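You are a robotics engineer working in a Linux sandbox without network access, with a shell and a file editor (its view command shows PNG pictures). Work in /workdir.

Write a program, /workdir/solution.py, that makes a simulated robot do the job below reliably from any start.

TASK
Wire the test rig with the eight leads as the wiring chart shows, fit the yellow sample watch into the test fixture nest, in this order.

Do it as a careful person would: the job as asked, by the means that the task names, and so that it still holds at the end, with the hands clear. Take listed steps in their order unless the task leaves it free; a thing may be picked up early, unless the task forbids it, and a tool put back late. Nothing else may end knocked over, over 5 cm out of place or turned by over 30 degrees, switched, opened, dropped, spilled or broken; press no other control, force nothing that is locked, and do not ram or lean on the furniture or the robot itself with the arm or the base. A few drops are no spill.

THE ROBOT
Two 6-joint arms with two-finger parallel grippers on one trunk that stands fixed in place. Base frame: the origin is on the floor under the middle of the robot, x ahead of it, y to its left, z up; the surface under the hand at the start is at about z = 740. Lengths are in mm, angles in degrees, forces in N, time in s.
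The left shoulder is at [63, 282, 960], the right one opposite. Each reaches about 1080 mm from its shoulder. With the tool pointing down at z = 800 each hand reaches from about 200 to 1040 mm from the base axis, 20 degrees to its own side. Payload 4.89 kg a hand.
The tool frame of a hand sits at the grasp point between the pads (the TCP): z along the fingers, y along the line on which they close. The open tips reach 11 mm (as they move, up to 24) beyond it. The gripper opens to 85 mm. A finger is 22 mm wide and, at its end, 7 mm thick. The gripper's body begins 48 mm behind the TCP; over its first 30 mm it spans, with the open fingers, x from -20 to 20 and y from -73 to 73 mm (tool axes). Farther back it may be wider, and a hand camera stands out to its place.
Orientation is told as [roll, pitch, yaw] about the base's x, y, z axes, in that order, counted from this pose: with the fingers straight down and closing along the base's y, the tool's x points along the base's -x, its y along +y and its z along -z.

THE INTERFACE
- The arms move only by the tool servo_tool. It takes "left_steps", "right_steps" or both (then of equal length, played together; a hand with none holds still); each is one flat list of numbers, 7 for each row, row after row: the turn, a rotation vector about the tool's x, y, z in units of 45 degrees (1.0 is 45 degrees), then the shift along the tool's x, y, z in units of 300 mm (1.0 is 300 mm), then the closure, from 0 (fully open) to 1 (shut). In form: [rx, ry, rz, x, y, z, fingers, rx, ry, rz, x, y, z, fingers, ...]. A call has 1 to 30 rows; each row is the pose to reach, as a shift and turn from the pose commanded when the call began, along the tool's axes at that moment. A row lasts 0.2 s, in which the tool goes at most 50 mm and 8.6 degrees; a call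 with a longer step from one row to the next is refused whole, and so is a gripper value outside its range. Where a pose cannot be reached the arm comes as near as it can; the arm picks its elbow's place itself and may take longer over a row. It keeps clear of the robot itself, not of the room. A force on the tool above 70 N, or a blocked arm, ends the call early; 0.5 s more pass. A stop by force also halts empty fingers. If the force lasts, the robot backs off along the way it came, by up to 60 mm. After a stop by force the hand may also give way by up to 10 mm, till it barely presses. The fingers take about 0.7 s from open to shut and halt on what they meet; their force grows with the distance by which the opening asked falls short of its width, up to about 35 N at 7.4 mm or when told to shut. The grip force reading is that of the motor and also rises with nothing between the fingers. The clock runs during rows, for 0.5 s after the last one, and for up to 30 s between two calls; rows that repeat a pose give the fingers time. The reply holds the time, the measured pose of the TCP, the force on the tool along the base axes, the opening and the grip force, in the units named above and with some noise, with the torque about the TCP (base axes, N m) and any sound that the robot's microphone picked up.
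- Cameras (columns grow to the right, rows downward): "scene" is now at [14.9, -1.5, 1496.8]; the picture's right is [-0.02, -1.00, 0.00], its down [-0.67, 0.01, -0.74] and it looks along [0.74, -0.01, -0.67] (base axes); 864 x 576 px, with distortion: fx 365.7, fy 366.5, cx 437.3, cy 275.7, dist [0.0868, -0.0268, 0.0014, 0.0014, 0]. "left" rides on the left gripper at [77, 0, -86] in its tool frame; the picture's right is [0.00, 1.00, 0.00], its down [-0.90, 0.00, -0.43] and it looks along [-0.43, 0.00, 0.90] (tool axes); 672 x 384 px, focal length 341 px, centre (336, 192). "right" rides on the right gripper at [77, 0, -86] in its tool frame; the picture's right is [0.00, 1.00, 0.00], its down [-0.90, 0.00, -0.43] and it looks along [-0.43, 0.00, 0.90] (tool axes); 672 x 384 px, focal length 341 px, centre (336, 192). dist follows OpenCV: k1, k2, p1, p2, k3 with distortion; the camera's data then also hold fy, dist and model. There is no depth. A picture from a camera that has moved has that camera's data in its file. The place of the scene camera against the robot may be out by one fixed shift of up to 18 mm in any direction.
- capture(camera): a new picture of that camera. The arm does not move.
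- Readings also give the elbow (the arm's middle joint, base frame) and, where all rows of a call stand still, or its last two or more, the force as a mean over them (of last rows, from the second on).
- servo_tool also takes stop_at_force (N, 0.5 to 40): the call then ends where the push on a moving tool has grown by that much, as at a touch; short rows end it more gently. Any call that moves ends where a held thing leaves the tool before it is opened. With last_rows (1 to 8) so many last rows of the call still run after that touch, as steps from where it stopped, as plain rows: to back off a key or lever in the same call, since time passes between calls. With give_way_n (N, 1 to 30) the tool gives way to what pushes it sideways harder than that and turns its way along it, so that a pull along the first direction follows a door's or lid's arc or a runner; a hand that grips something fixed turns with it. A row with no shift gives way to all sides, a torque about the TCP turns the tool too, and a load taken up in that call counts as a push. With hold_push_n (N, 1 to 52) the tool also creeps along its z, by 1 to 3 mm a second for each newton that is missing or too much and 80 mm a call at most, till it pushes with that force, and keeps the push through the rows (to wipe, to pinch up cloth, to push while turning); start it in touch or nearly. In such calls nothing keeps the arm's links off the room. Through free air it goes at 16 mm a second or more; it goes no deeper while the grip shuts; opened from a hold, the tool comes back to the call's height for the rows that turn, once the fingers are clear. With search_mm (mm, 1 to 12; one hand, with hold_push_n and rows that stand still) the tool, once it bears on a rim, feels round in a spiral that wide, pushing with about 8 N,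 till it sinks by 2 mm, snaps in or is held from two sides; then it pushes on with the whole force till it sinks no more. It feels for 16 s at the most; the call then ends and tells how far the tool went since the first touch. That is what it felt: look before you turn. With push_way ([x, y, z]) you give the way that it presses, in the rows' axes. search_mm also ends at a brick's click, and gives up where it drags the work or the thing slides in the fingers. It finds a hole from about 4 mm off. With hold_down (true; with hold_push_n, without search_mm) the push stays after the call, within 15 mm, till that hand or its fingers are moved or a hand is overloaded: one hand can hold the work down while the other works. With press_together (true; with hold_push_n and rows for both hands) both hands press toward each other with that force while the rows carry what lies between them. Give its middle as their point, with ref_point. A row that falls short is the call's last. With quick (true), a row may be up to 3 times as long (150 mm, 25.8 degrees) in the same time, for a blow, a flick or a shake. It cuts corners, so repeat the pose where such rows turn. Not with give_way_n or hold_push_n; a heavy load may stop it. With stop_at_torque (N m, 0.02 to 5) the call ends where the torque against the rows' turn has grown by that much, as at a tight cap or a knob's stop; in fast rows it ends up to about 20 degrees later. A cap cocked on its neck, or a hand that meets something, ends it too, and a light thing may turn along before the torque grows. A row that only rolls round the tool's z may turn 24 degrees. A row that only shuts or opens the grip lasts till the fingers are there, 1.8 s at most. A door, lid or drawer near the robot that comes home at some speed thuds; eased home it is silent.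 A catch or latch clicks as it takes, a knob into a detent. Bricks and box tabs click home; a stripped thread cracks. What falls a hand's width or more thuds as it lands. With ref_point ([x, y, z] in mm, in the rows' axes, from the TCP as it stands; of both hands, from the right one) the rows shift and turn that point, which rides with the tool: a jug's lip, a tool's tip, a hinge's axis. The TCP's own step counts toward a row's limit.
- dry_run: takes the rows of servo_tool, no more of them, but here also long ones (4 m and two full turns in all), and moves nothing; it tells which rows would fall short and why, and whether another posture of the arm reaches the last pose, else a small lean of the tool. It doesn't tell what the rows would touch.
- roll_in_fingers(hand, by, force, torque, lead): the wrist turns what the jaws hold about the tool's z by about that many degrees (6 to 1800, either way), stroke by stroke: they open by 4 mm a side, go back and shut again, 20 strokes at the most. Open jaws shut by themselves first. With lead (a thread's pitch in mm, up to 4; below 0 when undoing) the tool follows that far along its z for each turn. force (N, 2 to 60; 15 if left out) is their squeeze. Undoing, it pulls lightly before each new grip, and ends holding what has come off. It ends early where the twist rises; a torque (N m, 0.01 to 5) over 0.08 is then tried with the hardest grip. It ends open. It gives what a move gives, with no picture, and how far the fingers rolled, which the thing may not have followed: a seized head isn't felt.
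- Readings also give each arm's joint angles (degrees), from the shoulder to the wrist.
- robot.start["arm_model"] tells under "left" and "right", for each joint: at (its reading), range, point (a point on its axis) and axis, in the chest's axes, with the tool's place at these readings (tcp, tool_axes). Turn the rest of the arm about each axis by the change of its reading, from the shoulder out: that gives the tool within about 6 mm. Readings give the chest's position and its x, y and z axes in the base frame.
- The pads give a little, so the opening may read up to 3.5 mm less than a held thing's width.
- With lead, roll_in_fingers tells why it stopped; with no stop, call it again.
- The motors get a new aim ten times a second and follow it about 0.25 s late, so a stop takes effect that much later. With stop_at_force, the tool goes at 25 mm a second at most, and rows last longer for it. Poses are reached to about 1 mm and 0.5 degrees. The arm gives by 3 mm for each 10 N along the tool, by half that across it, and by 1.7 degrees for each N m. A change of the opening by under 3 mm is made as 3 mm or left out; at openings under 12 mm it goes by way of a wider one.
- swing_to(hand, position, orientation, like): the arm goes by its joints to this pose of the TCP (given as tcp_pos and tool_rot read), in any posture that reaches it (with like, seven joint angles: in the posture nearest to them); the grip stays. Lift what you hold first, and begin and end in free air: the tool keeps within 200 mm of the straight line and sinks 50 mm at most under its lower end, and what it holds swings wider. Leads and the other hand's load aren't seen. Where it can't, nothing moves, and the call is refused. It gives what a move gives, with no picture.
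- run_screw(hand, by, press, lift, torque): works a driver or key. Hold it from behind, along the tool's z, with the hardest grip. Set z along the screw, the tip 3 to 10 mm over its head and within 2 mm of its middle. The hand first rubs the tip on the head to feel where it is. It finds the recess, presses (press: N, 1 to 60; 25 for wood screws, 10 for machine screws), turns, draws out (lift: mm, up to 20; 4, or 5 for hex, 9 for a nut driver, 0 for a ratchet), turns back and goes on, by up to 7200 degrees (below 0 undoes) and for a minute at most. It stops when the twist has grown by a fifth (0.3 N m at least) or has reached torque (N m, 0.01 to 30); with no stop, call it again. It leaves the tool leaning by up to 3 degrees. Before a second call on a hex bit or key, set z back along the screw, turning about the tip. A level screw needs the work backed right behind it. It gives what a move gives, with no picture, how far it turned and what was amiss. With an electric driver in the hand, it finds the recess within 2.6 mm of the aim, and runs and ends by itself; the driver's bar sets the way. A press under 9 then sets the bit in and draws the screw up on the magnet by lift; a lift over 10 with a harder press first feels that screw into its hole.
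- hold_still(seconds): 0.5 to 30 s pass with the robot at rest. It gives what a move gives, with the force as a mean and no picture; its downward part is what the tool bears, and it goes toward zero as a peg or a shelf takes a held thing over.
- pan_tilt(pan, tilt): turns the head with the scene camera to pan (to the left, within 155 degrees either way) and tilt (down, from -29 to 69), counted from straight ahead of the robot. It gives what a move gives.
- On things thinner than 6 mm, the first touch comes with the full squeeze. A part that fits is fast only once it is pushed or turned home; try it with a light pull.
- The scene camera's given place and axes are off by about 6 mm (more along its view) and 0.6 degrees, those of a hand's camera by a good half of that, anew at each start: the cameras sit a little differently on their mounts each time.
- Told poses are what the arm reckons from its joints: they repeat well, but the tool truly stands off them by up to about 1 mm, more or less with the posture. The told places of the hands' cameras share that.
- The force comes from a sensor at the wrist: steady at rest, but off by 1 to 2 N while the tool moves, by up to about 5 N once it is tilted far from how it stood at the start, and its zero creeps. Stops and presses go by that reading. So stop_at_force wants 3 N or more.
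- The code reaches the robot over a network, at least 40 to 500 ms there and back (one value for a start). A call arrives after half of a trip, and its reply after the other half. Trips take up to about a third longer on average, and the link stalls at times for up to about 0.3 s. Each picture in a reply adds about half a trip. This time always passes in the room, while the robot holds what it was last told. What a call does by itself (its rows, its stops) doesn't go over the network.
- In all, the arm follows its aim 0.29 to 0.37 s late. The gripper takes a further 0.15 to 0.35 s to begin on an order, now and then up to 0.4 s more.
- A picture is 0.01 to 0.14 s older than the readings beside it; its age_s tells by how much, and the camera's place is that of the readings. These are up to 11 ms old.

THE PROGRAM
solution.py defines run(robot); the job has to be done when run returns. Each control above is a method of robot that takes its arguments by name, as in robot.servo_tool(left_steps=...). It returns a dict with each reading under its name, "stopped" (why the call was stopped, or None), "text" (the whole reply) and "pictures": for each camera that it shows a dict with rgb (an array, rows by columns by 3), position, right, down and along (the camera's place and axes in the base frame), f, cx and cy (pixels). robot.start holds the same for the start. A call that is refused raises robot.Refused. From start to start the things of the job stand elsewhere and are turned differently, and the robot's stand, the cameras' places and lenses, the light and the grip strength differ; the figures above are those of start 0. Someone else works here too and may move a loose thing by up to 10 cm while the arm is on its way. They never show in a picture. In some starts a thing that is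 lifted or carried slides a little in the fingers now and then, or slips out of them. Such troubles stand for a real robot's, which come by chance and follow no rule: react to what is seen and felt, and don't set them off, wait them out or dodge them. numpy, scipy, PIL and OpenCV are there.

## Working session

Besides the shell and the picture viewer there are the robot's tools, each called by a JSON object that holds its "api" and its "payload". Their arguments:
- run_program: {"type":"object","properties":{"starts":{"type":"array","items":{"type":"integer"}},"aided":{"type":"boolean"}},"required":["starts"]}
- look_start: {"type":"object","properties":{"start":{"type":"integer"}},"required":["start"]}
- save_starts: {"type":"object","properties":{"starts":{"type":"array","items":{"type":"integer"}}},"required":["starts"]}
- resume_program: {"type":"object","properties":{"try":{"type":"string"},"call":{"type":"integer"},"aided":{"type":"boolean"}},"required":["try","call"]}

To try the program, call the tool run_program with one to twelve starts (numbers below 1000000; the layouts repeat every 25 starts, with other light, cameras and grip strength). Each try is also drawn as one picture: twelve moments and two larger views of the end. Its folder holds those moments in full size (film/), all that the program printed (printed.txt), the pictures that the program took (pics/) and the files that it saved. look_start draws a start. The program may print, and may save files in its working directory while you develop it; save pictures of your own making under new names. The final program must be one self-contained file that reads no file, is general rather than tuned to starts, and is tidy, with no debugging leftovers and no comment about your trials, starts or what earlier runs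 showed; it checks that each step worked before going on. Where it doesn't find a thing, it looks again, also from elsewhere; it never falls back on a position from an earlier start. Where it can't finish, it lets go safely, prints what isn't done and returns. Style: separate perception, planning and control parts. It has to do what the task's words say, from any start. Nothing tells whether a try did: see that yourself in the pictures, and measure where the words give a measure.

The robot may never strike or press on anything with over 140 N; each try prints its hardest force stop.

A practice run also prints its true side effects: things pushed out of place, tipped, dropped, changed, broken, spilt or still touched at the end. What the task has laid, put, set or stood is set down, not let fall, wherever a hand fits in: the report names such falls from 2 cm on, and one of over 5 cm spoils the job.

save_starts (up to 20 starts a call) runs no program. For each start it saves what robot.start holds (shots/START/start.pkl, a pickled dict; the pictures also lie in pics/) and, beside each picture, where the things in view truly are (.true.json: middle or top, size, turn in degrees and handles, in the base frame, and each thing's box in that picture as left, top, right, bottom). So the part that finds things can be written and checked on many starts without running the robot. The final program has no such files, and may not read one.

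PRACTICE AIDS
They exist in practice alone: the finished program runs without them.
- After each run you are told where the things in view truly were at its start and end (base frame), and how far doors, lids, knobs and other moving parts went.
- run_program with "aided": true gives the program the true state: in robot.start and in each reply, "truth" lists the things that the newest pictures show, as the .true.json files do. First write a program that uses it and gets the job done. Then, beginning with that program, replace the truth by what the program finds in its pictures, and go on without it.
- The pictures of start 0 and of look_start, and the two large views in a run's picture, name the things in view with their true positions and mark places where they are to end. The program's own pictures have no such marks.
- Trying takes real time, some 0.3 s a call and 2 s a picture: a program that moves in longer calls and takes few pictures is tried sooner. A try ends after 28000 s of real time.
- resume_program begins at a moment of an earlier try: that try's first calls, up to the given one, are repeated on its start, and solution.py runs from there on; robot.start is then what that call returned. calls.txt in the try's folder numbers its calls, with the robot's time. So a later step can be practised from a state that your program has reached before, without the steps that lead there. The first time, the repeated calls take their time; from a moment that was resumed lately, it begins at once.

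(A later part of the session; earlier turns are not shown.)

{"api": "run_program", "payload": {"starts": [1,2,3,4,5,6,7,8,9,10,11,25], "aided": true}}

```text
start 1: the program crashed; ended at 5 s after 3 calls; force stops 0; side effects: none; picture: runs/005_start1/film.png
truly, at the start (base frame, mm): red lead middle [769.0, 302.0, 743.0]; red plug middle [677.0, 341.0, 747.0], turned -115.0 degrees; red plug middle [658.0, 301.0, 747.0], turned -115.0 degrees; black lead middle [844.0, 143.0, 743.0]; black plug middle [745.0, 169.0, 747.0], turned -79.0 degrees; black plug middle [753.0, 126.0, 747.0], turned -79.0 degrees; yellow lead middle [858.0, 403.0, 743.0]; yellow plug middle [786.0, 368.0, 747.0], turned -89.0 degrees; yellow plug middle [787.0, 324.0, 747.0], turned -89.0 degrees; orange lead middle [833.0, 243.0, 744.0]; orange plug middle [728.0, 265.0, 747.0], turned -72.0 degrees; orange plug middle [741.0, 223.0, 747.0], turned -72.0 degrees; blue lead middle [826.0, -151.0, 743.0]; blue plug middle [716.0, -128.0, 747.0], turned -83.0 degrees; blue plug middle [721.0, -172.0, 747.0], turned -83.0 degrees; white lead middle [844.0, 2.0, 744.0]
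truly, at the end (base frame, mm): red lead middle [769.0, 302.0, 743.0]; red plug middle [677.0, 341.0, 747.0], turned -115.0 degrees; red plug middle [658.0, 301.0, 747.0], turned -115.0 degrees; black lead middle [844.0, 143.0, 743.0]; black plug middle [745.0, 169.0, 747.0], turned -79.0 degrees; black plug middle [753.0, 126.0, 747.0], turned -79.0 degrees; yellow lead middle [858.0, 403.0, 743.0]; yellow plug middle [786.0, 368.0, 747.0], turned -89.0 degrees; yellow plug middle [787.0, 324.0, 747.0], turned -89.0 degrees; orange lead middle [833.0, 243.0, 744.0]; orange plug middle [728.0, 265.0, 747.0], turned -72.0 degrees; orange plug middle [741.0, 223.0, 747.0], turned -72.0 degrees; blue lead middle [826.0, -151.0, 743.0]; blue plug middle [716.0, -128.0, 747.0], turned -83.0 degrees; blue plug middle [721.0, -172.0, 747.0], turned -83.0 degrees; white lead middle [844.0, 2.0, 744.0]
Traceback (most recent call last):
  File "solution.py", line 455, in run
    a.move(rig@frame([x,y*o,z],tool_axes(h*o,l,b*o))); V.append(a.look())
                                                                ~~~~~~^^
  File "solution.py", line 386, in look
    self.read(reply)
    ~~~~~~~~~^^^^^^^
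  File "solution.py", line 378, in read
    axes = Rotation.from_euler("xyz", reply[self.side + "_tool_rot"], degrees=True).as_matrix()
                                      ~~~~~^^^^^^^^^^^^^^^^^^^^^^^^^
KeyError: 'left_tool_rot'

start 2: the program crashed; ended at 5 s after 3 calls; force stops 0; side effects: none; picture: runs/005_start2/film.png
truly, at the start (base frame, mm): red lead middle [851.0, 226.0, 743.0]; red plug middle [766.0, 263.0, 747.0], turned -68.0 degrees; red plug middle [782.0, 223.0, 747.0], turned -68.0 degrees; black lead middle [775.0, 58.0, 743.0]; black plug middle [663.0, 50.0, 747.0], turned -53.0 degrees; black plug middle [690.0, 15.0, 747.0], turned -53.0 degrees; yellow lead middle [792.0, 327.0, 743.0]; yellow plug middle [698.0, 382.0, 747.0], turned -109.0 degrees; yellow plug middle [684.0, 341.0, 747.0], turned -109.0 degrees; orange lead middle [853.0, 125.0, 743.0]; orange plug middle [766.0, 121.0, 747.0], turned -69.0 degrees; orange plug middle [781.0, 80.0, 747.0], turned -69.0 degrees; blue lead middle [839.0, -253.0, 743.0]; blue plug middle [731.0, -246.0, 747.0], turned -73.0 degrees; blue plug middle [744.0, -288.0, 747.0], turned -73.0 degrees; white lead middle [859.0, -64.0, 743.0]
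truly, at the end (base frame, mm): red lead middle [851.0, 226.0, 743.0]; red plug middle [766.0, 263.0, 747.0], turned -68.0 degrees; red plug middle [782.0, 223.0, 747.0], turned -68.0 degrees; black lead middle [775.0, 58.0, 743.0]; black plug middle [663.0, 50.0, 747.0], turned -53.0 degrees; black plug middle [690.0, 15.0, 747.0], turned -53.0 degrees; yellow lead middle [792.0, 327.0, 743.0]; yellow plug middle [698.0, 382.0, 747.0], turned -109.0 degrees; yellow plug middle [684.0, 341.0, 747.0], turned -109.0 degrees; orange lead middle [853.0, 125.0, 743.0]; orange plug middle [766.0, 121.0, 747.0], turned -69.0 degrees; orange plug middle [781.0, 80.0, 747.0], turned -69.0 degrees; blue lead middle [839.0, -253.0, 743.0]; blue plug middle [731.0, -246.0, 747.0], turned -73.0 degrees; blue plug middle [744.0, -288.0, 747.0], turned -73.0 degrees; white lead middle [859.0, -64.0, 743.0]
Traceback (most recent call last):
  File "solution.py", line 455, in run
    a.move(rig@frame([x,y*o,z],tool_axes(h*o,l,b*o))); V.append(a.look())
                                                                ~~~~~~^^
  File "solution.py", line 386, in look
    self.read(reply)
    ~~~~~~~~~^^^^^^^
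  File "solution.py", line 378, in read
    axes = Rotation.from_euler("xyz", reply[self.side + "_tool_rot"], degrees=True).as_matrix()
                                      ~~~~~^^^^^^^^^^^^^^^^^^^^^^^^^
KeyError: 'left_tool_rot'

start 3: the program crashed; ended at 6 s after 3 calls; force stops 0; side effects: none; picture: runs/005_start3/film.png
truly, at the start (base frame, mm): red lead middle [861.0, 259.0, 758.0]; red plug middle [781.0, 212.0, 747.0], turned -67.0 degrees; red plug middle [798.0, 172.0, 747.0], turned -67.0 degrees; black lead middle [865.0, -16.0, 751.0]; black plug middle [784.0, -18.0, 747.0], turned -70.0 degrees; black plug middle [799.0, -60.0, 747.0], turned -70.0 degrees; yellow lead middle [800.0, 300.0, 743.0]; yellow plug middle [691.0, 306.0, 747.0], turned -82.0 degrees; yellow plug middle [697.0, 263.0, 747.0], turned -82.0 degrees; orange lead middle [825.0, 120.0, 743.0]; orange plug middle [724.0, 79.0, 747.0], turned -56.0 degrees; orange plug middle [748.0, 43.0, 747.0], turned -56.0 degrees; blue lead middle [778.0, -372.0, 743.0]; blue plug middle [696.0, -297.0, 747.0], turned -121.0 degrees; blue plug middle [673.0, -335.0, 747.0], turned -121.0 degrees; white lead middle [779.0, -71.0, 743.0]
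truly, at the end (base frame, mm): red lead middle [861.0, 259.0, 758.0]; red plug middle [781.0, 212.0, 747.0], turned -67.0 degrees; red plug middle [798.0, 172.0, 747.0], turned -67.0 degrees; black lead middle [865.0, -16.0, 751.0]; black plug middle [784.0, -18.0, 747.0], turned -70.0 degrees; black plug middle [799.0, -60.0, 747.0], turned -70.0 degrees; yellow lead middle [800.0, 300.0, 743.0]; yellow plug middle [691.0, 306.0, 747.0], turned -82.0 degrees; yellow plug middle [697.0, 263.0, 747.0], turned -82.0 degrees; orange lead middle [825.0, 120.0, 743.0]; orange plug middle [724.0, 79.0, 747.0], turned -56.0 degrees; orange plug middle [748.0, 43.0, 747.0], turned -56.0 degrees; blue lead middle [778.0, -372.0, 743.0]; blue plug middle [696.0, -297.0, 747.0], turned -121.0 degrees; blue plug middle [673.0, -335.0, 747.0], turned -121.0 degrees; white lead middle [779.0, -71.0, 743.0]
Traceback (most recent call last):
  File "solution.py", line 455, in run
    a.move(rig@frame([x,y*o,z],tool_axes(h*o,l,b*o))); V.append(a.look())
                                                                ~~~~~~^^
  File "solution.py", line 386, in look
    self.read(reply)
    ~~~~~~~~~^^^^^^^
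  File "solution.py", line 378, in read
    axes = Rotation.from_euler("xyz", reply[self.side + "_tool_rot"], degrees=True).as_matrix()
                                      ~~~~~^^^^^^^^^^^^^^^^^^^^^^^^^
KeyError: 'left_tool_rot'

start 4: the program crashed; ended at 6 s after 3 calls; force stops 0; side effects: none; picture: runs/005_start4/film.png
truly, at the start (base frame, mm): red lead middle [851.0, 233.0, 743.0]; red plug middle [758.0, 261.0, 747.0], turned -88.0 degrees; red plug middle [759.0, 217.0, 747.0], turned -88.0 degrees; black lead middle [805.0, 91.0, 743.0]; black plug middle [702.0, 58.0, 747.0], turned -61.0 degrees; black plug middle [723.0, 19.0, 747.0], turned -61.0 degrees; yellow lead middle [840.0, 330.0, 743.0]; yellow plug middle [753.0, 347.0, 747.0], turned -106.0 degrees; yellow plug middle [741.0, 304.0, 747.0], turned -106.0 degrees; orange lead middle [849.0, 157.0, 746.0]; orange plug middle [757.0, 185.0, 747.0], turned -94.0 degrees; orange plug middle [754.0, 141.0, 747.0], turned -94.0 degrees; blue lead middle [870.0, -277.0, 776.0]; blue plug middle [788.0, -236.0, 747.0], turned -103.0 degrees; blue plug middle [777.0, -279.0, 747.0], turned -103.0 degrees; white lead middle [814.0, -57.0, 743.0]
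truly, at the end (base frame, mm): red lead middle [851.0, 233.0, 743.0]; red plug middle [758.0, 261.0, 747.0], turned -88.0 degrees; red plug middle [759.0, 217.0, 747.0], turned -88.0 degrees; black lead middle [805.0, 91.0, 743.0]; black plug middle [702.0, 58.0, 747.0], turned -61.0 degrees; black plug middle [723.0, 19.0, 747.0], turned -61.0 degrees; yellow lead middle [840.0, 330.0, 743.0]; yellow plug middle [753.0, 347.0, 747.0], turned -106.0 degrees; yellow plug middle [741.0, 304.0, 747.0], turned -106.0 degrees; orange lead middle [849.0, 157.0, 746.0]; orange plug middle [757.0, 185.0, 747.0], turned -94.0 degrees; orange plug middle [754.0, 141.0, 747.0], turned -94.0 degrees; blue lead middle [870.0, -277.0, 776.0]; blue plug middle [788.0, -236.0, 747.0], turned -103.0 degrees; blue plug middle [777.0, -279.0, 747.0], turned -103.0 degrees; white lead middle [814.0, -57.0, 743.0]
Traceback (most recent call last):
  File "solution.py", line 455, in run
    a.move(rig@frame([x,y*o,z],tool_axes(h*o,l,b*o))); V.append(a.look())
                                                                ~~~~~~^^
  File "solution.py", line 386, in look
    self.read(reply)
    ~~~~~~~~~^^^^^^^
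  File "solution.py", line 378, in read
    axes = Rotation.from_euler("xyz", reply[self.side + "_tool_rot"], degrees=True).as_matrix()
                                      ~~~~~^^^^^^^^^^^^^^^^^^^^^^^^^
KeyError: 'left_tool_rot'

start 5: the program crashed; ended at 5 s after 3 calls; force stops 0; side effects: none; picture: runs/005_start5/film.png
truly, at the start (base frame, mm): red lead middle [845.0, 215.0, 743.0]; red plug middle [777.0, 221.0, 747.0], turned -122.0 degrees; red plug middle [754.0, 183.0, 747.0], turned -122.0 degrees; black lead middle [860.0, 33.0, 748.0]; black plug middle [801.0, 42.0, 747.0], turned -115.0 degrees; black plug middle [782.0, 2.0, 747.0], turned -115.0 degrees; yellow lead middle [778.0, 343.0, 743.0]; yellow plug middle [674.0, 373.0, 747.0], turned -94.0 degrees; yellow plug middle [670.0, 329.0, 747.0], turned -94.0 degrees; orange lead middle [816.0, 136.0, 743.0]; orange plug middle [707.0, 138.0, 747.0], turned -80.0 degrees; orange plug middle [715.0, 95.0, 747.0], turned -80.0 degrees; blue lead middle [837.0, -263.0, 743.0]; blue plug middle [736.0, -243.0, 747.0], turned -96.0 degrees; blue plug middle [731.0, -287.0, 747.0], turned -96.0 degrees; white lead middle [858.0, -66.0, 746.0]
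truly, at the end (base frame, mm): red lead middle [845.0, 215.0, 743.0]; red plug middle [777.0, 221.0, 747.0], turned -122.0 degrees; red plug middle [754.0, 183.0, 747.0], turned -122.0 degrees; black lead middle [860.0, 33.0, 748.0]; black plug middle [801.0, 42.0, 747.0], turned -115.0 degrees; black plug middle [782.0, 2.0, 747.0], turned -115.0 degrees; yellow lead middle [778.0, 343.0, 743.0]; yellow plug middle [674.0, 373.0, 747.0], turned -94.0 degrees; yellow plug middle [670.0, 329.0, 747.0], turned -94.0 degrees; orange lead middle [816.0, 136.0, 743.0]; orange plug middle [707.0, 138.0, 747.0], turned -80.0 degrees; orange plug middle [715.0, 95.0, 747.0], turned -80.0 degrees; blue lead middle [837.0, -263.0, 743.0]; blue plug middle [736.0, -243.0, 747.0], turned -96.0 degrees; blue plug middle [731.0, -287.0, 747.0], turned -96.0 degrees; white lead middle [858.0, -66.0, 746.0]
Traceback (most recent call last):
  File "solution.py", line 455, in run
    a.move(rig@frame([x,y*o,z],tool_axes(h*o,l,b*o))); V.append(a.look())
                                                                ~~~~~~^^
  File "solution.py", line 386, in look
    self.read(reply)
    ~~~~~~~~~^^^^^^^
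  File "solution.py", line 378, in read
    axes = Rotation.from_euler("xyz", reply[self.side + "_tool_rot"], degrees=True).as_matrix()
                                      ~~~~~^^^^^^^^^^^^^^^^^^^^^^^^^
KeyError: 'left_tool_rot'

start 6: the program crashed; ended at 5 s after 3 calls; force stops 0; side effects: none; picture: runs/005_start6/film.png
truly, at the start (base frame, mm): red lead middle [811.0, 157.0, 743.0]; red plug middle [703.0, 147.0, 747.0], turned -73.0 degrees; red plug middle [716.0, 105.0, 747.0], turned -73.0 degrees; black lead middle [835.0, -77.0, 743.0]; black plug middle [752.0, -41.0, 747.0], turned -122.0 degrees; black plug middle [729.0, -79.0, 747.0], turned -122.0 degrees; yellow lead middle [840.0, 240.0, 743.0]; yellow plug middle [758.0, 234.0, 747.0], turned -91.0 degrees; yellow plug middle [757.0, 190.0, 747.0], turned -91.0 degrees; orange lead middle [858.0, 29.0, 746.0]; orange plug middle [790.0, 54.0, 747.0], turned -108.0 degrees; orange plug middle [776.0, 12.0, 747.0], turned -108.0 degrees; blue lead middle [839.0, -343.0, 743.0]; blue plug middle [733.0, -327.0, 747.0], turned -67.0 degrees; blue plug middle [750.0, -368.0, 747.0], turned -67.0 degrees; white lead middle [844.0, -158.0, 743.0]
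truly, at the end (base frame, mm): red lead middle [811.0, 157.0, 743.0]; red plug middle [703.0, 147.0, 747.0], turned -73.0 degrees; red plug middle [716.0, 105.0, 747.0], turned -73.0 degrees; black lead middle [835.0, -77.0, 743.0]; black plug middle [752.0, -41.0, 747.0], turned -122.0 degrees; black plug middle [729.0, -79.0, 747.0], turned -122.0 degrees; yellow lead middle [840.0, 240.0, 743.0]; yellow plug middle [758.0, 234.0, 747.0], turned -91.0 degrees; yellow plug middle [757.0, 190.0, 747.0], turned -91.0 degrees; orange lead middle [858.0, 29.0, 746.0]; orange plug middle [790.0, 54.0, 747.0], turned -108.0 degrees; orange plug middle [776.0, 12.0, 747.0], turned -108.0 degrees; blue lead middle [839.0, -343.0, 743.0]; blue plug middle [733.0, -327.0, 747.0], turned -67.0 degrees; blue plug middle [750.0, -368.0, 747.0], turned -67.0 degrees; white lead middle [844.0, -158.0, 743.0]
Traceback (most recent call last):
  File "solution.py", line 455, in run
    a.move(rig@frame([x,y*o,z],tool_axes(h*o,l,b*o))); V.append(a.look())
                                                                ~~~~~~^^
  File "solution.py", line 386, in look
    self.read(reply)
    ~~~~~~~~~^^^^^^^
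  File "solution.py", line 378, in read
    axes = Rotation.from_euler("xyz", reply[self.side + "_tool_rot"], degrees=True).as_matrix()
                                      ~~~~~^^^^^^^^^^^^^^^^^^^^^^^^^
KeyError: 'left_tool_rot'

start 7: the program crashed; ended at 6 s after 3 calls; force stops 0; side effects: none; picture: runs/005_start7/film.png
truly, at the start (base frame, mm): red lead middle [844.0, 171.0, 743.0]; red plug middle [748.0, 189.0, 747.0], turned -94.0 degrees; red plug middle [744.0, 145.0, 747.0], turned -94.0 degrees; black lead middle [840.0, 7.0, 744.0]; black plug middle [737.0, 10.0, 747.0], turned -80.0 degrees; black plug middle [745.0, -33.0, 747.0], turned -80.0 degrees; yellow lead middle [791.0, 325.0, 743.0]; yellow plug middle [682.0, 306.0, 747.0], turned -63.0 degrees; yellow plug middle [702.0, 267.0, 747.0], turned -63.0 degrees; orange lead middle [759.0, 16.0, 743.0]; orange plug middle [651.0, 28.0, 747.0], turned -85.0 degrees; orange plug middle [655.0, -16.0, 747.0], turned -85.0 degrees; blue lead middle [870.0, -314.0, 743.0]; blue plug middle [806.0, -359.0, 747.0], turned -81.0 degrees; blue plug middle [813.0, -403.0, 747.0], turned -81.0 degrees; white lead middle [820.0, -157.0, 743.0]
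truly, at the end (base frame, mm): red lead middle [844.0, 171.0, 743.0]; red plug middle [748.0, 189.0, 747.0], turned -94.0 degrees; red plug middle [744.0, 145.0, 747.0], turned -94.0 degrees; black lead middle [840.0, 7.0, 744.0]; black plug middle [737.0, 10.0, 747.0], turned -80.0 degrees; black plug middle [745.0, -33.0, 747.0], turned -80.0 degrees; yellow lead middle [791.0, 325.0, 743.0]; yellow plug middle [682.0, 306.0, 747.0], turned -63.0 degrees; yellow plug middle [702.0, 267.0, 747.0], turned -63.0 degrees; orange lead middle [759.0, 16.0, 743.0]; orange plug middle [651.0, 28.0, 747.0], turned -85.0 degrees; orange plug middle [655.0, -16.0, 747.0], turned -85.0 degrees; blue lead middle [870.0, -314.0, 743.0]; blue plug middle [806.0, -359.0, 747.0], turned -81.0 degrees; blue plug middle [813.0, -403.0, 747.0], turned -81.0 degrees; white lead middle [820.0, -157.0, 743.0]
Traceback (most recent call last):
  File "solution.py", line 455, in run
    a.move(rig@frame([x,y*o,z],tool_axes(h*o,l,b*o))); V.append(a.look())
                                                                ~~~~~~^^
  File "solution.py", line 386, in look
    self.read(reply)
    ~~~~~~~~~^^^^^^^
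  File "solution.py", line 378, in read
    axes = Rotation.from_euler("xyz", reply[self.side + "_tool_rot"], degrees=True).as_matrix()
                                      ~~~~~^^^^^^^^^^^^^^^^^^^^^^^^^
KeyError: 'left_tool_rot'

start 8: the program crashed; ended at 5 s after 3 calls; force stops 0; side effects: none; picture: runs/005_start8/film.png
truly, at the start (base frame, mm): red lead middle [848.0, 228.0, 743.0]; red plug middle [749.0, 237.0, 747.0], turned -77.0 degrees; red plug middle [759.0, 194.0, 747.0], turned -77.0 degrees; black lead middle [852.0, 28.0, 744.0]; black plug middle [770.0, 78.0, 747.0], turned -108.0 degrees; black plug middle [757.0, 36.0, 747.0], turned -108.0 degrees; yellow lead middle [766.0, 269.0, 743.0]; yellow plug middle [679.0, 277.0, 747.0], turned -116.0 degrees; yellow plug middle [660.0, 238.0, 747.0], turned -116.0 degrees; orange lead middle [800.0, 138.0, 743.0]; orange plug middle [694.0, 163.0, 747.0], turned -92.0 degrees; orange plug middle [693.0, 119.0, 747.0], turned -92.0 degrees; blue lead middle [784.0, -273.0, 743.0]; blue plug middle [683.0, -229.0, 747.0], turned -102.0 degrees; blue plug middle [673.0, -272.0, 747.0], turned -102.0 degrees; white lead middle [770.0, -5.0, 743.0]
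truly, at the end (base frame, mm): red lead middle [848.0, 228.0, 743.0]; red plug middle [749.0, 237.0, 747.0], turned -77.0 degrees; red plug middle [759.0, 194.0, 747.0], turned -77.0 degrees; black lead middle [852.0, 28.0, 744.0]; black plug middle [770.0, 78.0, 747.0], turned -108.0 degrees; black plug middle [757.0, 36.0, 747.0], turned -108.0 degrees; yellow lead middle [766.0, 269.0, 743.0]; yellow plug middle [679.0, 277.0, 747.0], turned -116.0 degrees; yellow plug middle [660.0, 238.0, 747.0], turned -116.0 degrees; orange lead middle [800.0, 138.0, 743.0]; orange plug middle [694.0, 163.0, 747.0], turned -92.0 degrees; orange plug middle [693.0, 119.0, 747.0], turned -92.0 degrees; blue lead middle [784.0, -273.0, 743.0]; blue plug middle [683.0, -229.0, 747.0], turned -102.0 degrees; blue plug middle [673.0, -272.0, 747.0], turned -102.0 degrees; white lead middle [770.0, -5.0, 743.0]
Traceback (most recent call last):
  File "solution.py", line 455, in run
    a.move(rig@frame([x,y*o,z],tool_axes(h*o,l,b*o))); V.append(a.look())
                                                                ~~~~~~^^
  File "solution.py", line 386, in look
    self.read(reply)
    ~~~~~~~~~^^^^^^^
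  File "solution.py", line 378, in read
    axes = Rotation.from_euler("xyz", reply[self.side + "_tool_rot"], degrees=True).as_matrix()
                                      ~~~~~^^^^^^^^^^^^^^^^^^^^^^^^^
KeyError: 'left_tool_rot'

start 9: the program crashed; ended at 5 s after 3 calls; force stops 0; side effects: none; picture: runs/005_start9/film.png
truly, at the start (base frame, mm): red lead middle [860.0, 227.0, 743.0]; red plug middle [790.0, 262.0, 747.0], turned -116.0 degrees; red plug middle [771.0, 223.0, 747.0], turned -116.0 degrees; black lead middle [854.0, 138.0, 747.0]; black plug middle [768.0, 173.0, 747.0], turned -98.0 degrees; black plug middle [761.0, 130.0, 747.0], turned -98.0 degrees; yellow lead middle [795.0, 383.0, 743.0]; yellow plug middle [685.0, 399.0, 747.0], turned -75.0 degrees; yellow plug middle [696.0, 357.0, 747.0], turned -75.0 degrees; orange lead middle [769.0, 45.0, 743.0]; orange plug middle [690.0, 121.0, 747.0], turned -122.0 degrees; orange plug middle [667.0, 83.0, 747.0], turned -122.0 degrees; blue lead middle [854.0, -265.0, 743.0]; blue plug middle [760.0, -252.0, 747.0], turned -89.0 degrees; blue plug middle [761.0, -296.0, 747.0], turned -89.0 degrees; white lead middle [846.0, -57.0, 743.0]
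truly, at the end (base frame, mm): red lead middle [860.0, 227.0, 743.0]; red plug middle [790.0, 262.0, 747.0], turned -116.0 degrees; red plug middle [771.0, 223.0, 747.0], turned -116.0 degrees; black lead middle [854.0, 138.0, 747.0]; black plug middle [768.0, 173.0, 747.0], turned -98.0 degrees; black plug middle [761.0, 130.0, 747.0], turned -98.0 degrees; yellow lead middle [795.0, 383.0, 743.0]; yellow plug middle [685.0, 399.0, 747.0], turned -75.0 degrees; yellow plug middle [696.0, 357.0, 747.0], turned -75.0 degrees; orange lead middle [769.0, 45.0, 743.0]; orange plug middle [690.0, 121.0, 747.0], turned -122.0 degrees; orange plug middle [667.0, 83.0, 747.0], turned -122.0 degrees; blue lead middle [854.0, -265.0, 743.0]; blue plug middle [760.0, -252.0, 747.0], turned -89.0 degrees; blue plug middle [761.0, -296.0, 747.0], turned -89.0 degrees; white lead middle [846.0, -57.0, 743.0]
Traceback (most recent call last):
  File "solution.py", line 455, in run
    a.move(rig@frame([x,y*o,z],tool_axes(h*o,l,b*o))); V.append(a.look())
                                                                ~~~~~~^^
  File "solution.py", line 386, in look
    self.read(reply)
    ~~~~~~~~~^^^^^^^
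  File "solution.py", line 378, in read
    axes = Rotation.from_euler("xyz", reply[self.side + "_tool_rot"], degrees=True).as_matrix()
                                      ~~~~~^^^^^^^^^^^^^^^^^^^^^^^^^
KeyError: 'left_tool_rot'

start 10: the program crashed; ended at 6 s after 3 calls; force stops 0; side effects: none; picture: runs/005_start10/film.png
truly, at the start (base frame, mm): red lead middle [852.0, 185.0, 743.0]; red plug middle [764.0, 224.0, 747.0], turned -98.0 degrees; red plug middle [757.0, 180.0, 747.0], turned -98.0 degrees; black lead middle [801.0, -34.0, 744.0]; black plug middle [699.0, -13.0, 747.0], turned -90.0 degrees; black plug middle [690.0, -54.0, 747.0], turned -91.0 degrees; yellow lead middle [786.0, 305.0, 743.0]; yellow plug middle [686.0, 349.0, 747.0], turned -72.0 degrees; yellow plug middle [700.0, 307.0, 747.0], turned -72.0 degrees; orange lead middle [793.0, 11.0, 744.0]; orange plug middle [726.0, 99.0, 747.0], turned -131.0 degrees; orange plug middle [701.0, 65.0, 747.0], turned -128.0 degrees; blue lead middle [854.0, -316.0, 743.0]; blue plug middle [767.0, -299.0, 747.0], turned -101.0 degrees; blue plug middle [758.0, -342.0, 747.0], turned -101.0 degrees; white lead middle [859.0, -117.0, 747.0]
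truly, at the end (base frame, mm): red lead middle [852.0, 185.0, 743.0]; red plug middle [764.0, 224.0, 747.0], turned -98.0 degrees; red plug middle [757.0, 180.0, 747.0], turned -98.0 degrees; black lead middle [801.0, -34.0, 744.0]; black plug middle [699.0, -13.0, 747.0], turned -90.0 degrees; black plug middle [690.0, -54.0, 747.0], turned -91.0 degrees; yellow lead middle [786.0, 305.0, 743.0]; yellow plug middle [686.0, 349.0, 747.0], turned -72.0 degrees; yellow plug middle [700.0, 307.0, 747.0], turned -72.0 degrees; orange lead middle [793.0, 11.0, 744.0]; orange plug middle [726.0, 99.0, 747.0], turned -131.0 degrees; orange plug middle [701.0, 65.0, 747.0], turned -128.0 degrees; blue lead middle [854.0, -316.0, 743.0]; blue plug middle [767.0, -299.0, 747.0], turned -101.0 degrees; blue plug middle [758.0, -342.0, 747.0], turned -101.0 degrees; white lead middle [859.0, -117.0, 747.0]
Traceback (most recent call last):
  File "solution.py", line 455, in run
    a.move(rig@frame([x,y*o,z],tool_axes(h*o,l,b*o))); V.append(a.look())
                                                                ~~~~~~^^
  File "solution.py", line 386, in look
    self.read(reply)
    ~~~~~~~~~^^^^^^^
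  File "solution.py", line 378, in read
    axes = Rotation.from_euler("xyz", reply[self.side + "_tool_rot"], degrees=True).as_matrix()
                                      ~~~~~^^^^^^^^^^^^^^^^^^^^^^^^^
KeyError: 'left_tool_rot'

start 11: the program crashed; ended at 5 s after 3 calls; force stops 0; side effects: none; picture: runs/005_start11/film.png
truly, at the start (base frame, mm): red lead middle [872.0, 235.0, 743.0]; red plug middle [804.0, 229.0, 747.0], turned -80.0 degrees; red plug middle [811.0, 185.0, 747.0], turned -80.0 degrees; black lead middle [870.0, 12.0, 743.0]; black plug middle [811.0, -20.0, 747.0], turned -96.0 degrees; black plug middle [807.0, -64.0, 747.0], turned -96.0 degrees; yellow lead middle [832.0, 388.0, 743.0]; yellow plug middle [728.0, 411.0, 747.0], turned -59.0 degrees; yellow plug middle [751.0, 373.0, 747.0], turned -59.0 degrees; orange lead middle [762.0, 163.0, 743.0]; orange plug middle [653.0, 164.0, 747.0], turned -79.0 degrees; orange plug middle [662.0, 121.0, 747.0], turned -79.0 degrees; blue lead middle [822.0, -210.0, 743.0]; blue plug middle [711.0, -219.0, 747.0], turned -73.0 degrees; blue plug middle [724.0, -261.0, 747.0], turned -73.0 degrees; white lead middle [774.0, -48.0, 743.0]
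truly, at the end (base frame, mm): red lead middle [872.0, 235.0, 743.0]; red plug middle [804.0, 229.0, 747.0], turned -80.0 degrees; red plug middle [811.0, 185.0, 747.0], turned -80.0 degrees; black lead middle [870.0, 12.0, 743.0]; black plug middle [811.0, -20.0, 747.0], turned -96.0 degrees; black plug middle [807.0, -64.0, 747.0], turned -96.0 degrees; yellow lead middle [832.0, 388.0, 743.0]; yellow plug middle [751.0, 373.0, 747.0], turned -59.0 degrees; orange lead middle [762.0, 163.0, 743.0]; orange plug middle [653.0, 164.0, 747.0], turned -79.0 degrees; orange plug middle [662.0, 121.0, 747.0], turned -79.0 degrees; blue lead middle [822.0, -210.0, 743.0]; blue plug middle [711.0, -219.0, 747.0], turned -73.0 degrees; blue plug middle [724.0, -261.0, 747.0], turned -73.0 degrees; white lead middle [774.0, -48.0, 743.0]; white plug middle [660.0, -43.0, 747.0], turned -65.0 degrees
Traceback (most recent call last):
  File "solution.py", line 455, in run
    a.move(rig@frame([x,y*o,z],tool_axes(h*o,l,b*o))); V.append(a.look())
                                                                ~~~~~~^^
  File "solution.py", line 386, in look
    self.read(reply)
    ~~~~~~~~~^^^^^^^
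  File "solution.py", line 378, in read
    axes = Rotation.from_euler("xyz", reply[self.side + "_tool_rot"], degrees=True).as_matrix()
                                      ~~~~~^^^^^^^^^^^^^^^^^^^^^^^^^
KeyError: 'left_tool_rot'

start 25: the program crashed; ended at 6 s after 3 calls; force stops 0; side effects: none; picture: runs/005_start25/film.png
truly, at the start (base frame, mm): red lead middle [840.0, 303.0, 744.0]; red plug middle [753.0, 372.0, 747.0], turned -97.0 degrees; red plug middle [748.0, 329.0, 747.0], turned -97.0 degrees; black lead middle [763.0, 65.0, 743.0]; black plug middle [657.0, 88.0, 747.0], turned -91.0 degrees; black plug middle [656.0, 44.0, 747.0], turned -91.0 degrees; yellow lead middle [778.0, 366.0, 743.0]; yellow plug middle [675.0, 370.0, 747.0], turned -92.0 degrees; yellow plug middle [674.0, 326.0, 747.0], turned -92.0 degrees; orange lead middle [868.0, 170.0, 743.0]; orange plug middle [795.0, 175.0, 747.0], turned -86.0 degrees; orange plug middle [797.0, 131.0, 747.0], turned -86.0 degrees; blue lead middle [788.0, -214.0, 743.0]; blue plug middle [687.0, -169.0, 747.0], turned -103.0 degrees; blue plug middle [677.0, -212.0, 747.0], turned -103.0 degrees; white lead middle [797.0, -19.0, 743.0]
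truly, at the end (base frame, mm): red lead middle [840.0, 303.0, 744.0]; red plug middle [753.0, 372.0, 747.0], turned -97.0 degrees; red plug middle [748.0, 329.0, 747.0], turned -97.0 degrees; black lead middle [763.0, 65.0, 743.0]; black plug middle [657.0, 88.0, 747.0], turned -91.0 degrees; black plug middle [656.0, 44.0, 747.0], turned -91.0 degrees; yellow lead middle [778.0, 366.0, 743.0]; yellow plug middle [675.0, 370.0, 747.0], turned -92.0 degrees; yellow plug middle [674.0, 326.0, 747.0], turned -92.0 degrees; orange lead middle [868.0, 170.0, 743.0]; orange plug middle [795.0, 175.0, 747.0], turned -86.0 degrees; orange plug middle [797.0, 131.0, 747.0], turned -86.0 degrees; blue lead middle [788.0, -214.0, 743.0]; blue plug middle [687.0, -169.0, 747.0], turned -103.0 degrees; blue plug middle [677.0, -212.0, 747.0], turned -103.0 degrees; white lead middle [797.0, -19.0, 743.0]
Traceback (most recent call last):
  File "solution.py", line 455, in run
    a.move(rig@frame([x,y*o,z],tool_axes(h*o,l,b*o))); V.append(a.look())
                                                                ~~~~~~^^
  File "solution.py", line 386, in look
    self.read(reply)
    ~~~~~~~~~^^^^^^^
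  File "solution.py", line 378, in read
    axes = Rotation.from_euler("xyz", reply[self.side + "_tool_rot"], degrees=True).as_matrix()
                                      ~~~~~^^^^^^^^^^^^^^^^^^^^^^^^^
KeyError: 'left_tool_rot'
```

```bash
cd /workdir; ls runs; for d in runs/*_start{1,2,3,4,5,6,7,8,9,10,11,25}; do echo $d; cat $d/printed.txt; done
```

```text
002_start0
003_start0
004_start0
005_start1
005_start10
005_start11
005_start2
005_start25
005_start3
005_start4
005_start5
005_start6
005_start7
005_start8
005_start9
runs/005_start1
Traceback (most recent call last):
  File "solution.py", line 455, in run
    a.move(rig@frame([x,y*o,z],tool_axes(h*o,l,b*o))); V.append(a.look())
                                                                ~~~~~~^^
  File "solution.py", line 386, in look
    self.read(reply)
    ~~~~~~~~~^^^^^^^
  File "solution.py", line 378, in read
    axes = Rotation.from_euler("xyz", reply[self.side + "_tool_rot"], degrees=True).as_matrix()
                                      ~~~~~^^^^^^^^^^^^^^^^^^^^^^^^^
KeyError: 'left_tool_rot'
runs/005_start2
Traceback (most recent call last):
  File "solution.py", line 455, in run
    a.move(rig@frame([x,y*o,z],tool_axes(h*o,l,b*o))); V.append(a.look())
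                                                                ~~~~~~^^
  File "solution.py", line 386, in look
    self.read(reply)
    ~~~~~~~~~^^^^^^^
  File "solution.py", line 378, in read
    axes = Rotation.from_euler("xyz", reply[self.side + "_tool_rot"], degrees=True).as_matrix()
                                      ~~~~~^^^^^^^^^^^^^^^^^^^^^^^^^
KeyError: 'left_tool_rot'
runs/005_start3
Traceback (most recent call last):
  File "solution.py", line 455, in run
    a.move(rig@frame([x,y*o,z],tool_axes(h*o,l,b*o))); V.append(a.look())
                                                                ~~~~~~^^
  File "solution.py", line 386, in look
    self.read(reply)
    ~~~~~~~~~^^^^^^^
  File "solution.py", line 378, in read
    axes = Rotation.from_euler("xyz", reply[self.side + "_tool_rot"], degrees=True).as_matrix()
                                      ~~~~~^^^^^^^^^^^^^^^^^^^^^^^^^
KeyError: 'left_tool_rot'
runs/005_start4
Traceback (most recent call last):
  File "solution.py", line 455, in run
    a.move(rig@frame([x,y*o,z],tool_axes(h*o,l,b*o))); V.append(a.look())
                                                                ~~~~~~^^
  File "solution.py", line 386, in look
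    self.read(reply)
    ~~~~~~~~~^^^^^^^
  File "solution.py", line 378, in read
    axes = Rotation.from_euler("xyz", reply[self.side + "_tool_rot"], degrees=True).as_matrix()
                                      ~~~~~^^^^^^^^^^^^^^^^^^^^^^^^^
KeyError: 'left_tool_rot'
runs/005_start5
Traceback (most recent call last):
  File "solution.py", line 455, in run
    a.move(rig@frame([x,y*o,z],tool_axes(h*o,l,b*o))); V.append(a.look())
                                                                ~~~~~~^^
  File "solution.py", line 386, in look
    self.read(reply)
    ~~~~~~~~~^^^^^^^
  File "solution.py", line 378, in read
    axes = Rotation.from_euler("xyz", reply[self.side + "_tool_rot"], degrees=True).as_matrix()
                                      ~~~~~^^^^^^^^^^^^^^^^^^^^^^^^^
KeyError: 'left_tool_rot'
runs/005_start6
Traceback (most recent call last):
  File "solution.py", line 455, in run
    a.move(rig@frame([x,y*o,z],tool_axes(h*o,l,b*o))); V.append(a.look())
                                                                ~~~~~~^^
  File "solution.py", line 386, in look
    self.read(reply)
    ~~~~~~~~~^^^^^^^
  File "solution.py", line 378, in read
    axes = Rotation.from_euler("xyz", reply[self.side + "_tool_rot"], degrees=True).as_matrix()
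                                      ~~~~~^^^^^^^^^^^^^^^^^^^^^^^^^
KeyError: 'left_tool_rot'
runs/005_start7
Traceback (most recent call last):
  File "solution.py", line 455, in run
    a.move(rig@frame([x,y*o,z],tool_axes(h*o,l,b*o))); V.append(a.look())
                                                                ~~~~~~^^
  File "solution.py", line 386, in look
    self.read(reply)
    ~~~~~~~~~^^^^^^^
  File "solution.py", line 378, in read
    axes = Rotation.from_euler("xyz", reply[self.side + "_tool_rot"], degrees=True).as_matrix()
                                      ~~~~~^^^^^^^^^^^^^^^^^^^^^^^^^
KeyError: 'left_tool_rot'
runs/005_start8
Traceback (most recent call last):
  File "solution.py", line 455, in run
    a.move(rig@frame([x,y*o,z],tool_axes(h*o,l,b*o))); V.append(a.look())
                                                                ~~~~~~^^
  File "solution.py", line 386, in look
    self.read(reply)
    ~~~~~~~~~^^^^^^^
  File "solution.py", line 378, in read
    axes = Rotation.from_euler("xyz", reply[self.side + "_tool_rot"], degrees=True).as_matrix()
                                      ~~~~~^^^^^^^^^^^^^^^^^^^^^^^^^
KeyError: 'left_tool_rot'
runs/005_start9
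Traceback (most recent call last):
  File "solution.py", line 455, in run
    a.move(rig@frame([x,y*o,z],tool_axes(h*o,l,b*o))); V.append(a.look())
                                                                ~~~~~~^^
  File "solution.py", line 386, in look
    self.read(reply)
    ~~~~~~~~~^^^^^^^
  File "solution.py", line 378, in read
    axes = Rotation.from_euler("xyz", reply[self.side + "_tool_rot"], degrees=True).as_matrix()
                                      ~~~~~^^^^^^^^^^^^^^^^^^^^^^^^^
KeyError: 'left_tool_rot'
runs/005_start10
Traceback (most recent call last):
  File "solution.py", line 455, in run
    a.move(rig@frame([x,y*o,z],tool_axes(h*o,l,b*o))); V.append(a.look())
                                                                ~~~~~~^^
  File "solution.py", line 386, in look
    self.read(reply)
    ~~~~~~~~~^^^^^^^
  File "solution.py", line 378, in read
    axes = Rotation.from_euler("xyz", reply[self.side + "_tool_rot"], degrees=True).as_matrix()
                                      ~~~~~^^^^^^^^^^^^^^^^^^^^^^^^^
KeyError: 'left_tool_rot'
runs/005_start11
Traceback (most recent call last):
  File "solution.py", line 455, in run
    a.move(rig@frame([x,y*o,z],tool_axes(h*o,l,b*o))); V.append(a.look())
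                                                                ~~~~~~^^
  File "solution.py", line 386, in look
    self.read(reply)
    ~~~~~~~~~^^^^^^^
  File "solution.py", line 378, in read
    axes = Rotation.from_euler("xyz", reply[self.side + "_tool_rot"], degrees=True).as_matrix()
                                      ~~~~~^^^^^^^^^^^^^^^^^^^^^^^^^
KeyError: 'left_tool_rot'
runs/005_start25
Traceback (most recent call last):
  File "solution.py", line 455, in run
    a.move(rig@frame([x,y*o,z],tool_axes(h*o,l,b*o))); V.append(a.look())
                                                                ~~~~~~^^
  File "solution.py", line 386, in look
    self.read(reply)
    ~~~~~~~~~^^^^^^^
  File "solution.py", line 378, in read
    axes = Rotation.from_euler("xyz", reply[self.side + "_tool_rot"], degrees=True).as_matrix()
                                      ~~~~~^^^^^^^^^^^^^^^^^^^^^^^^^
KeyError: 'left_tool_rot'
```

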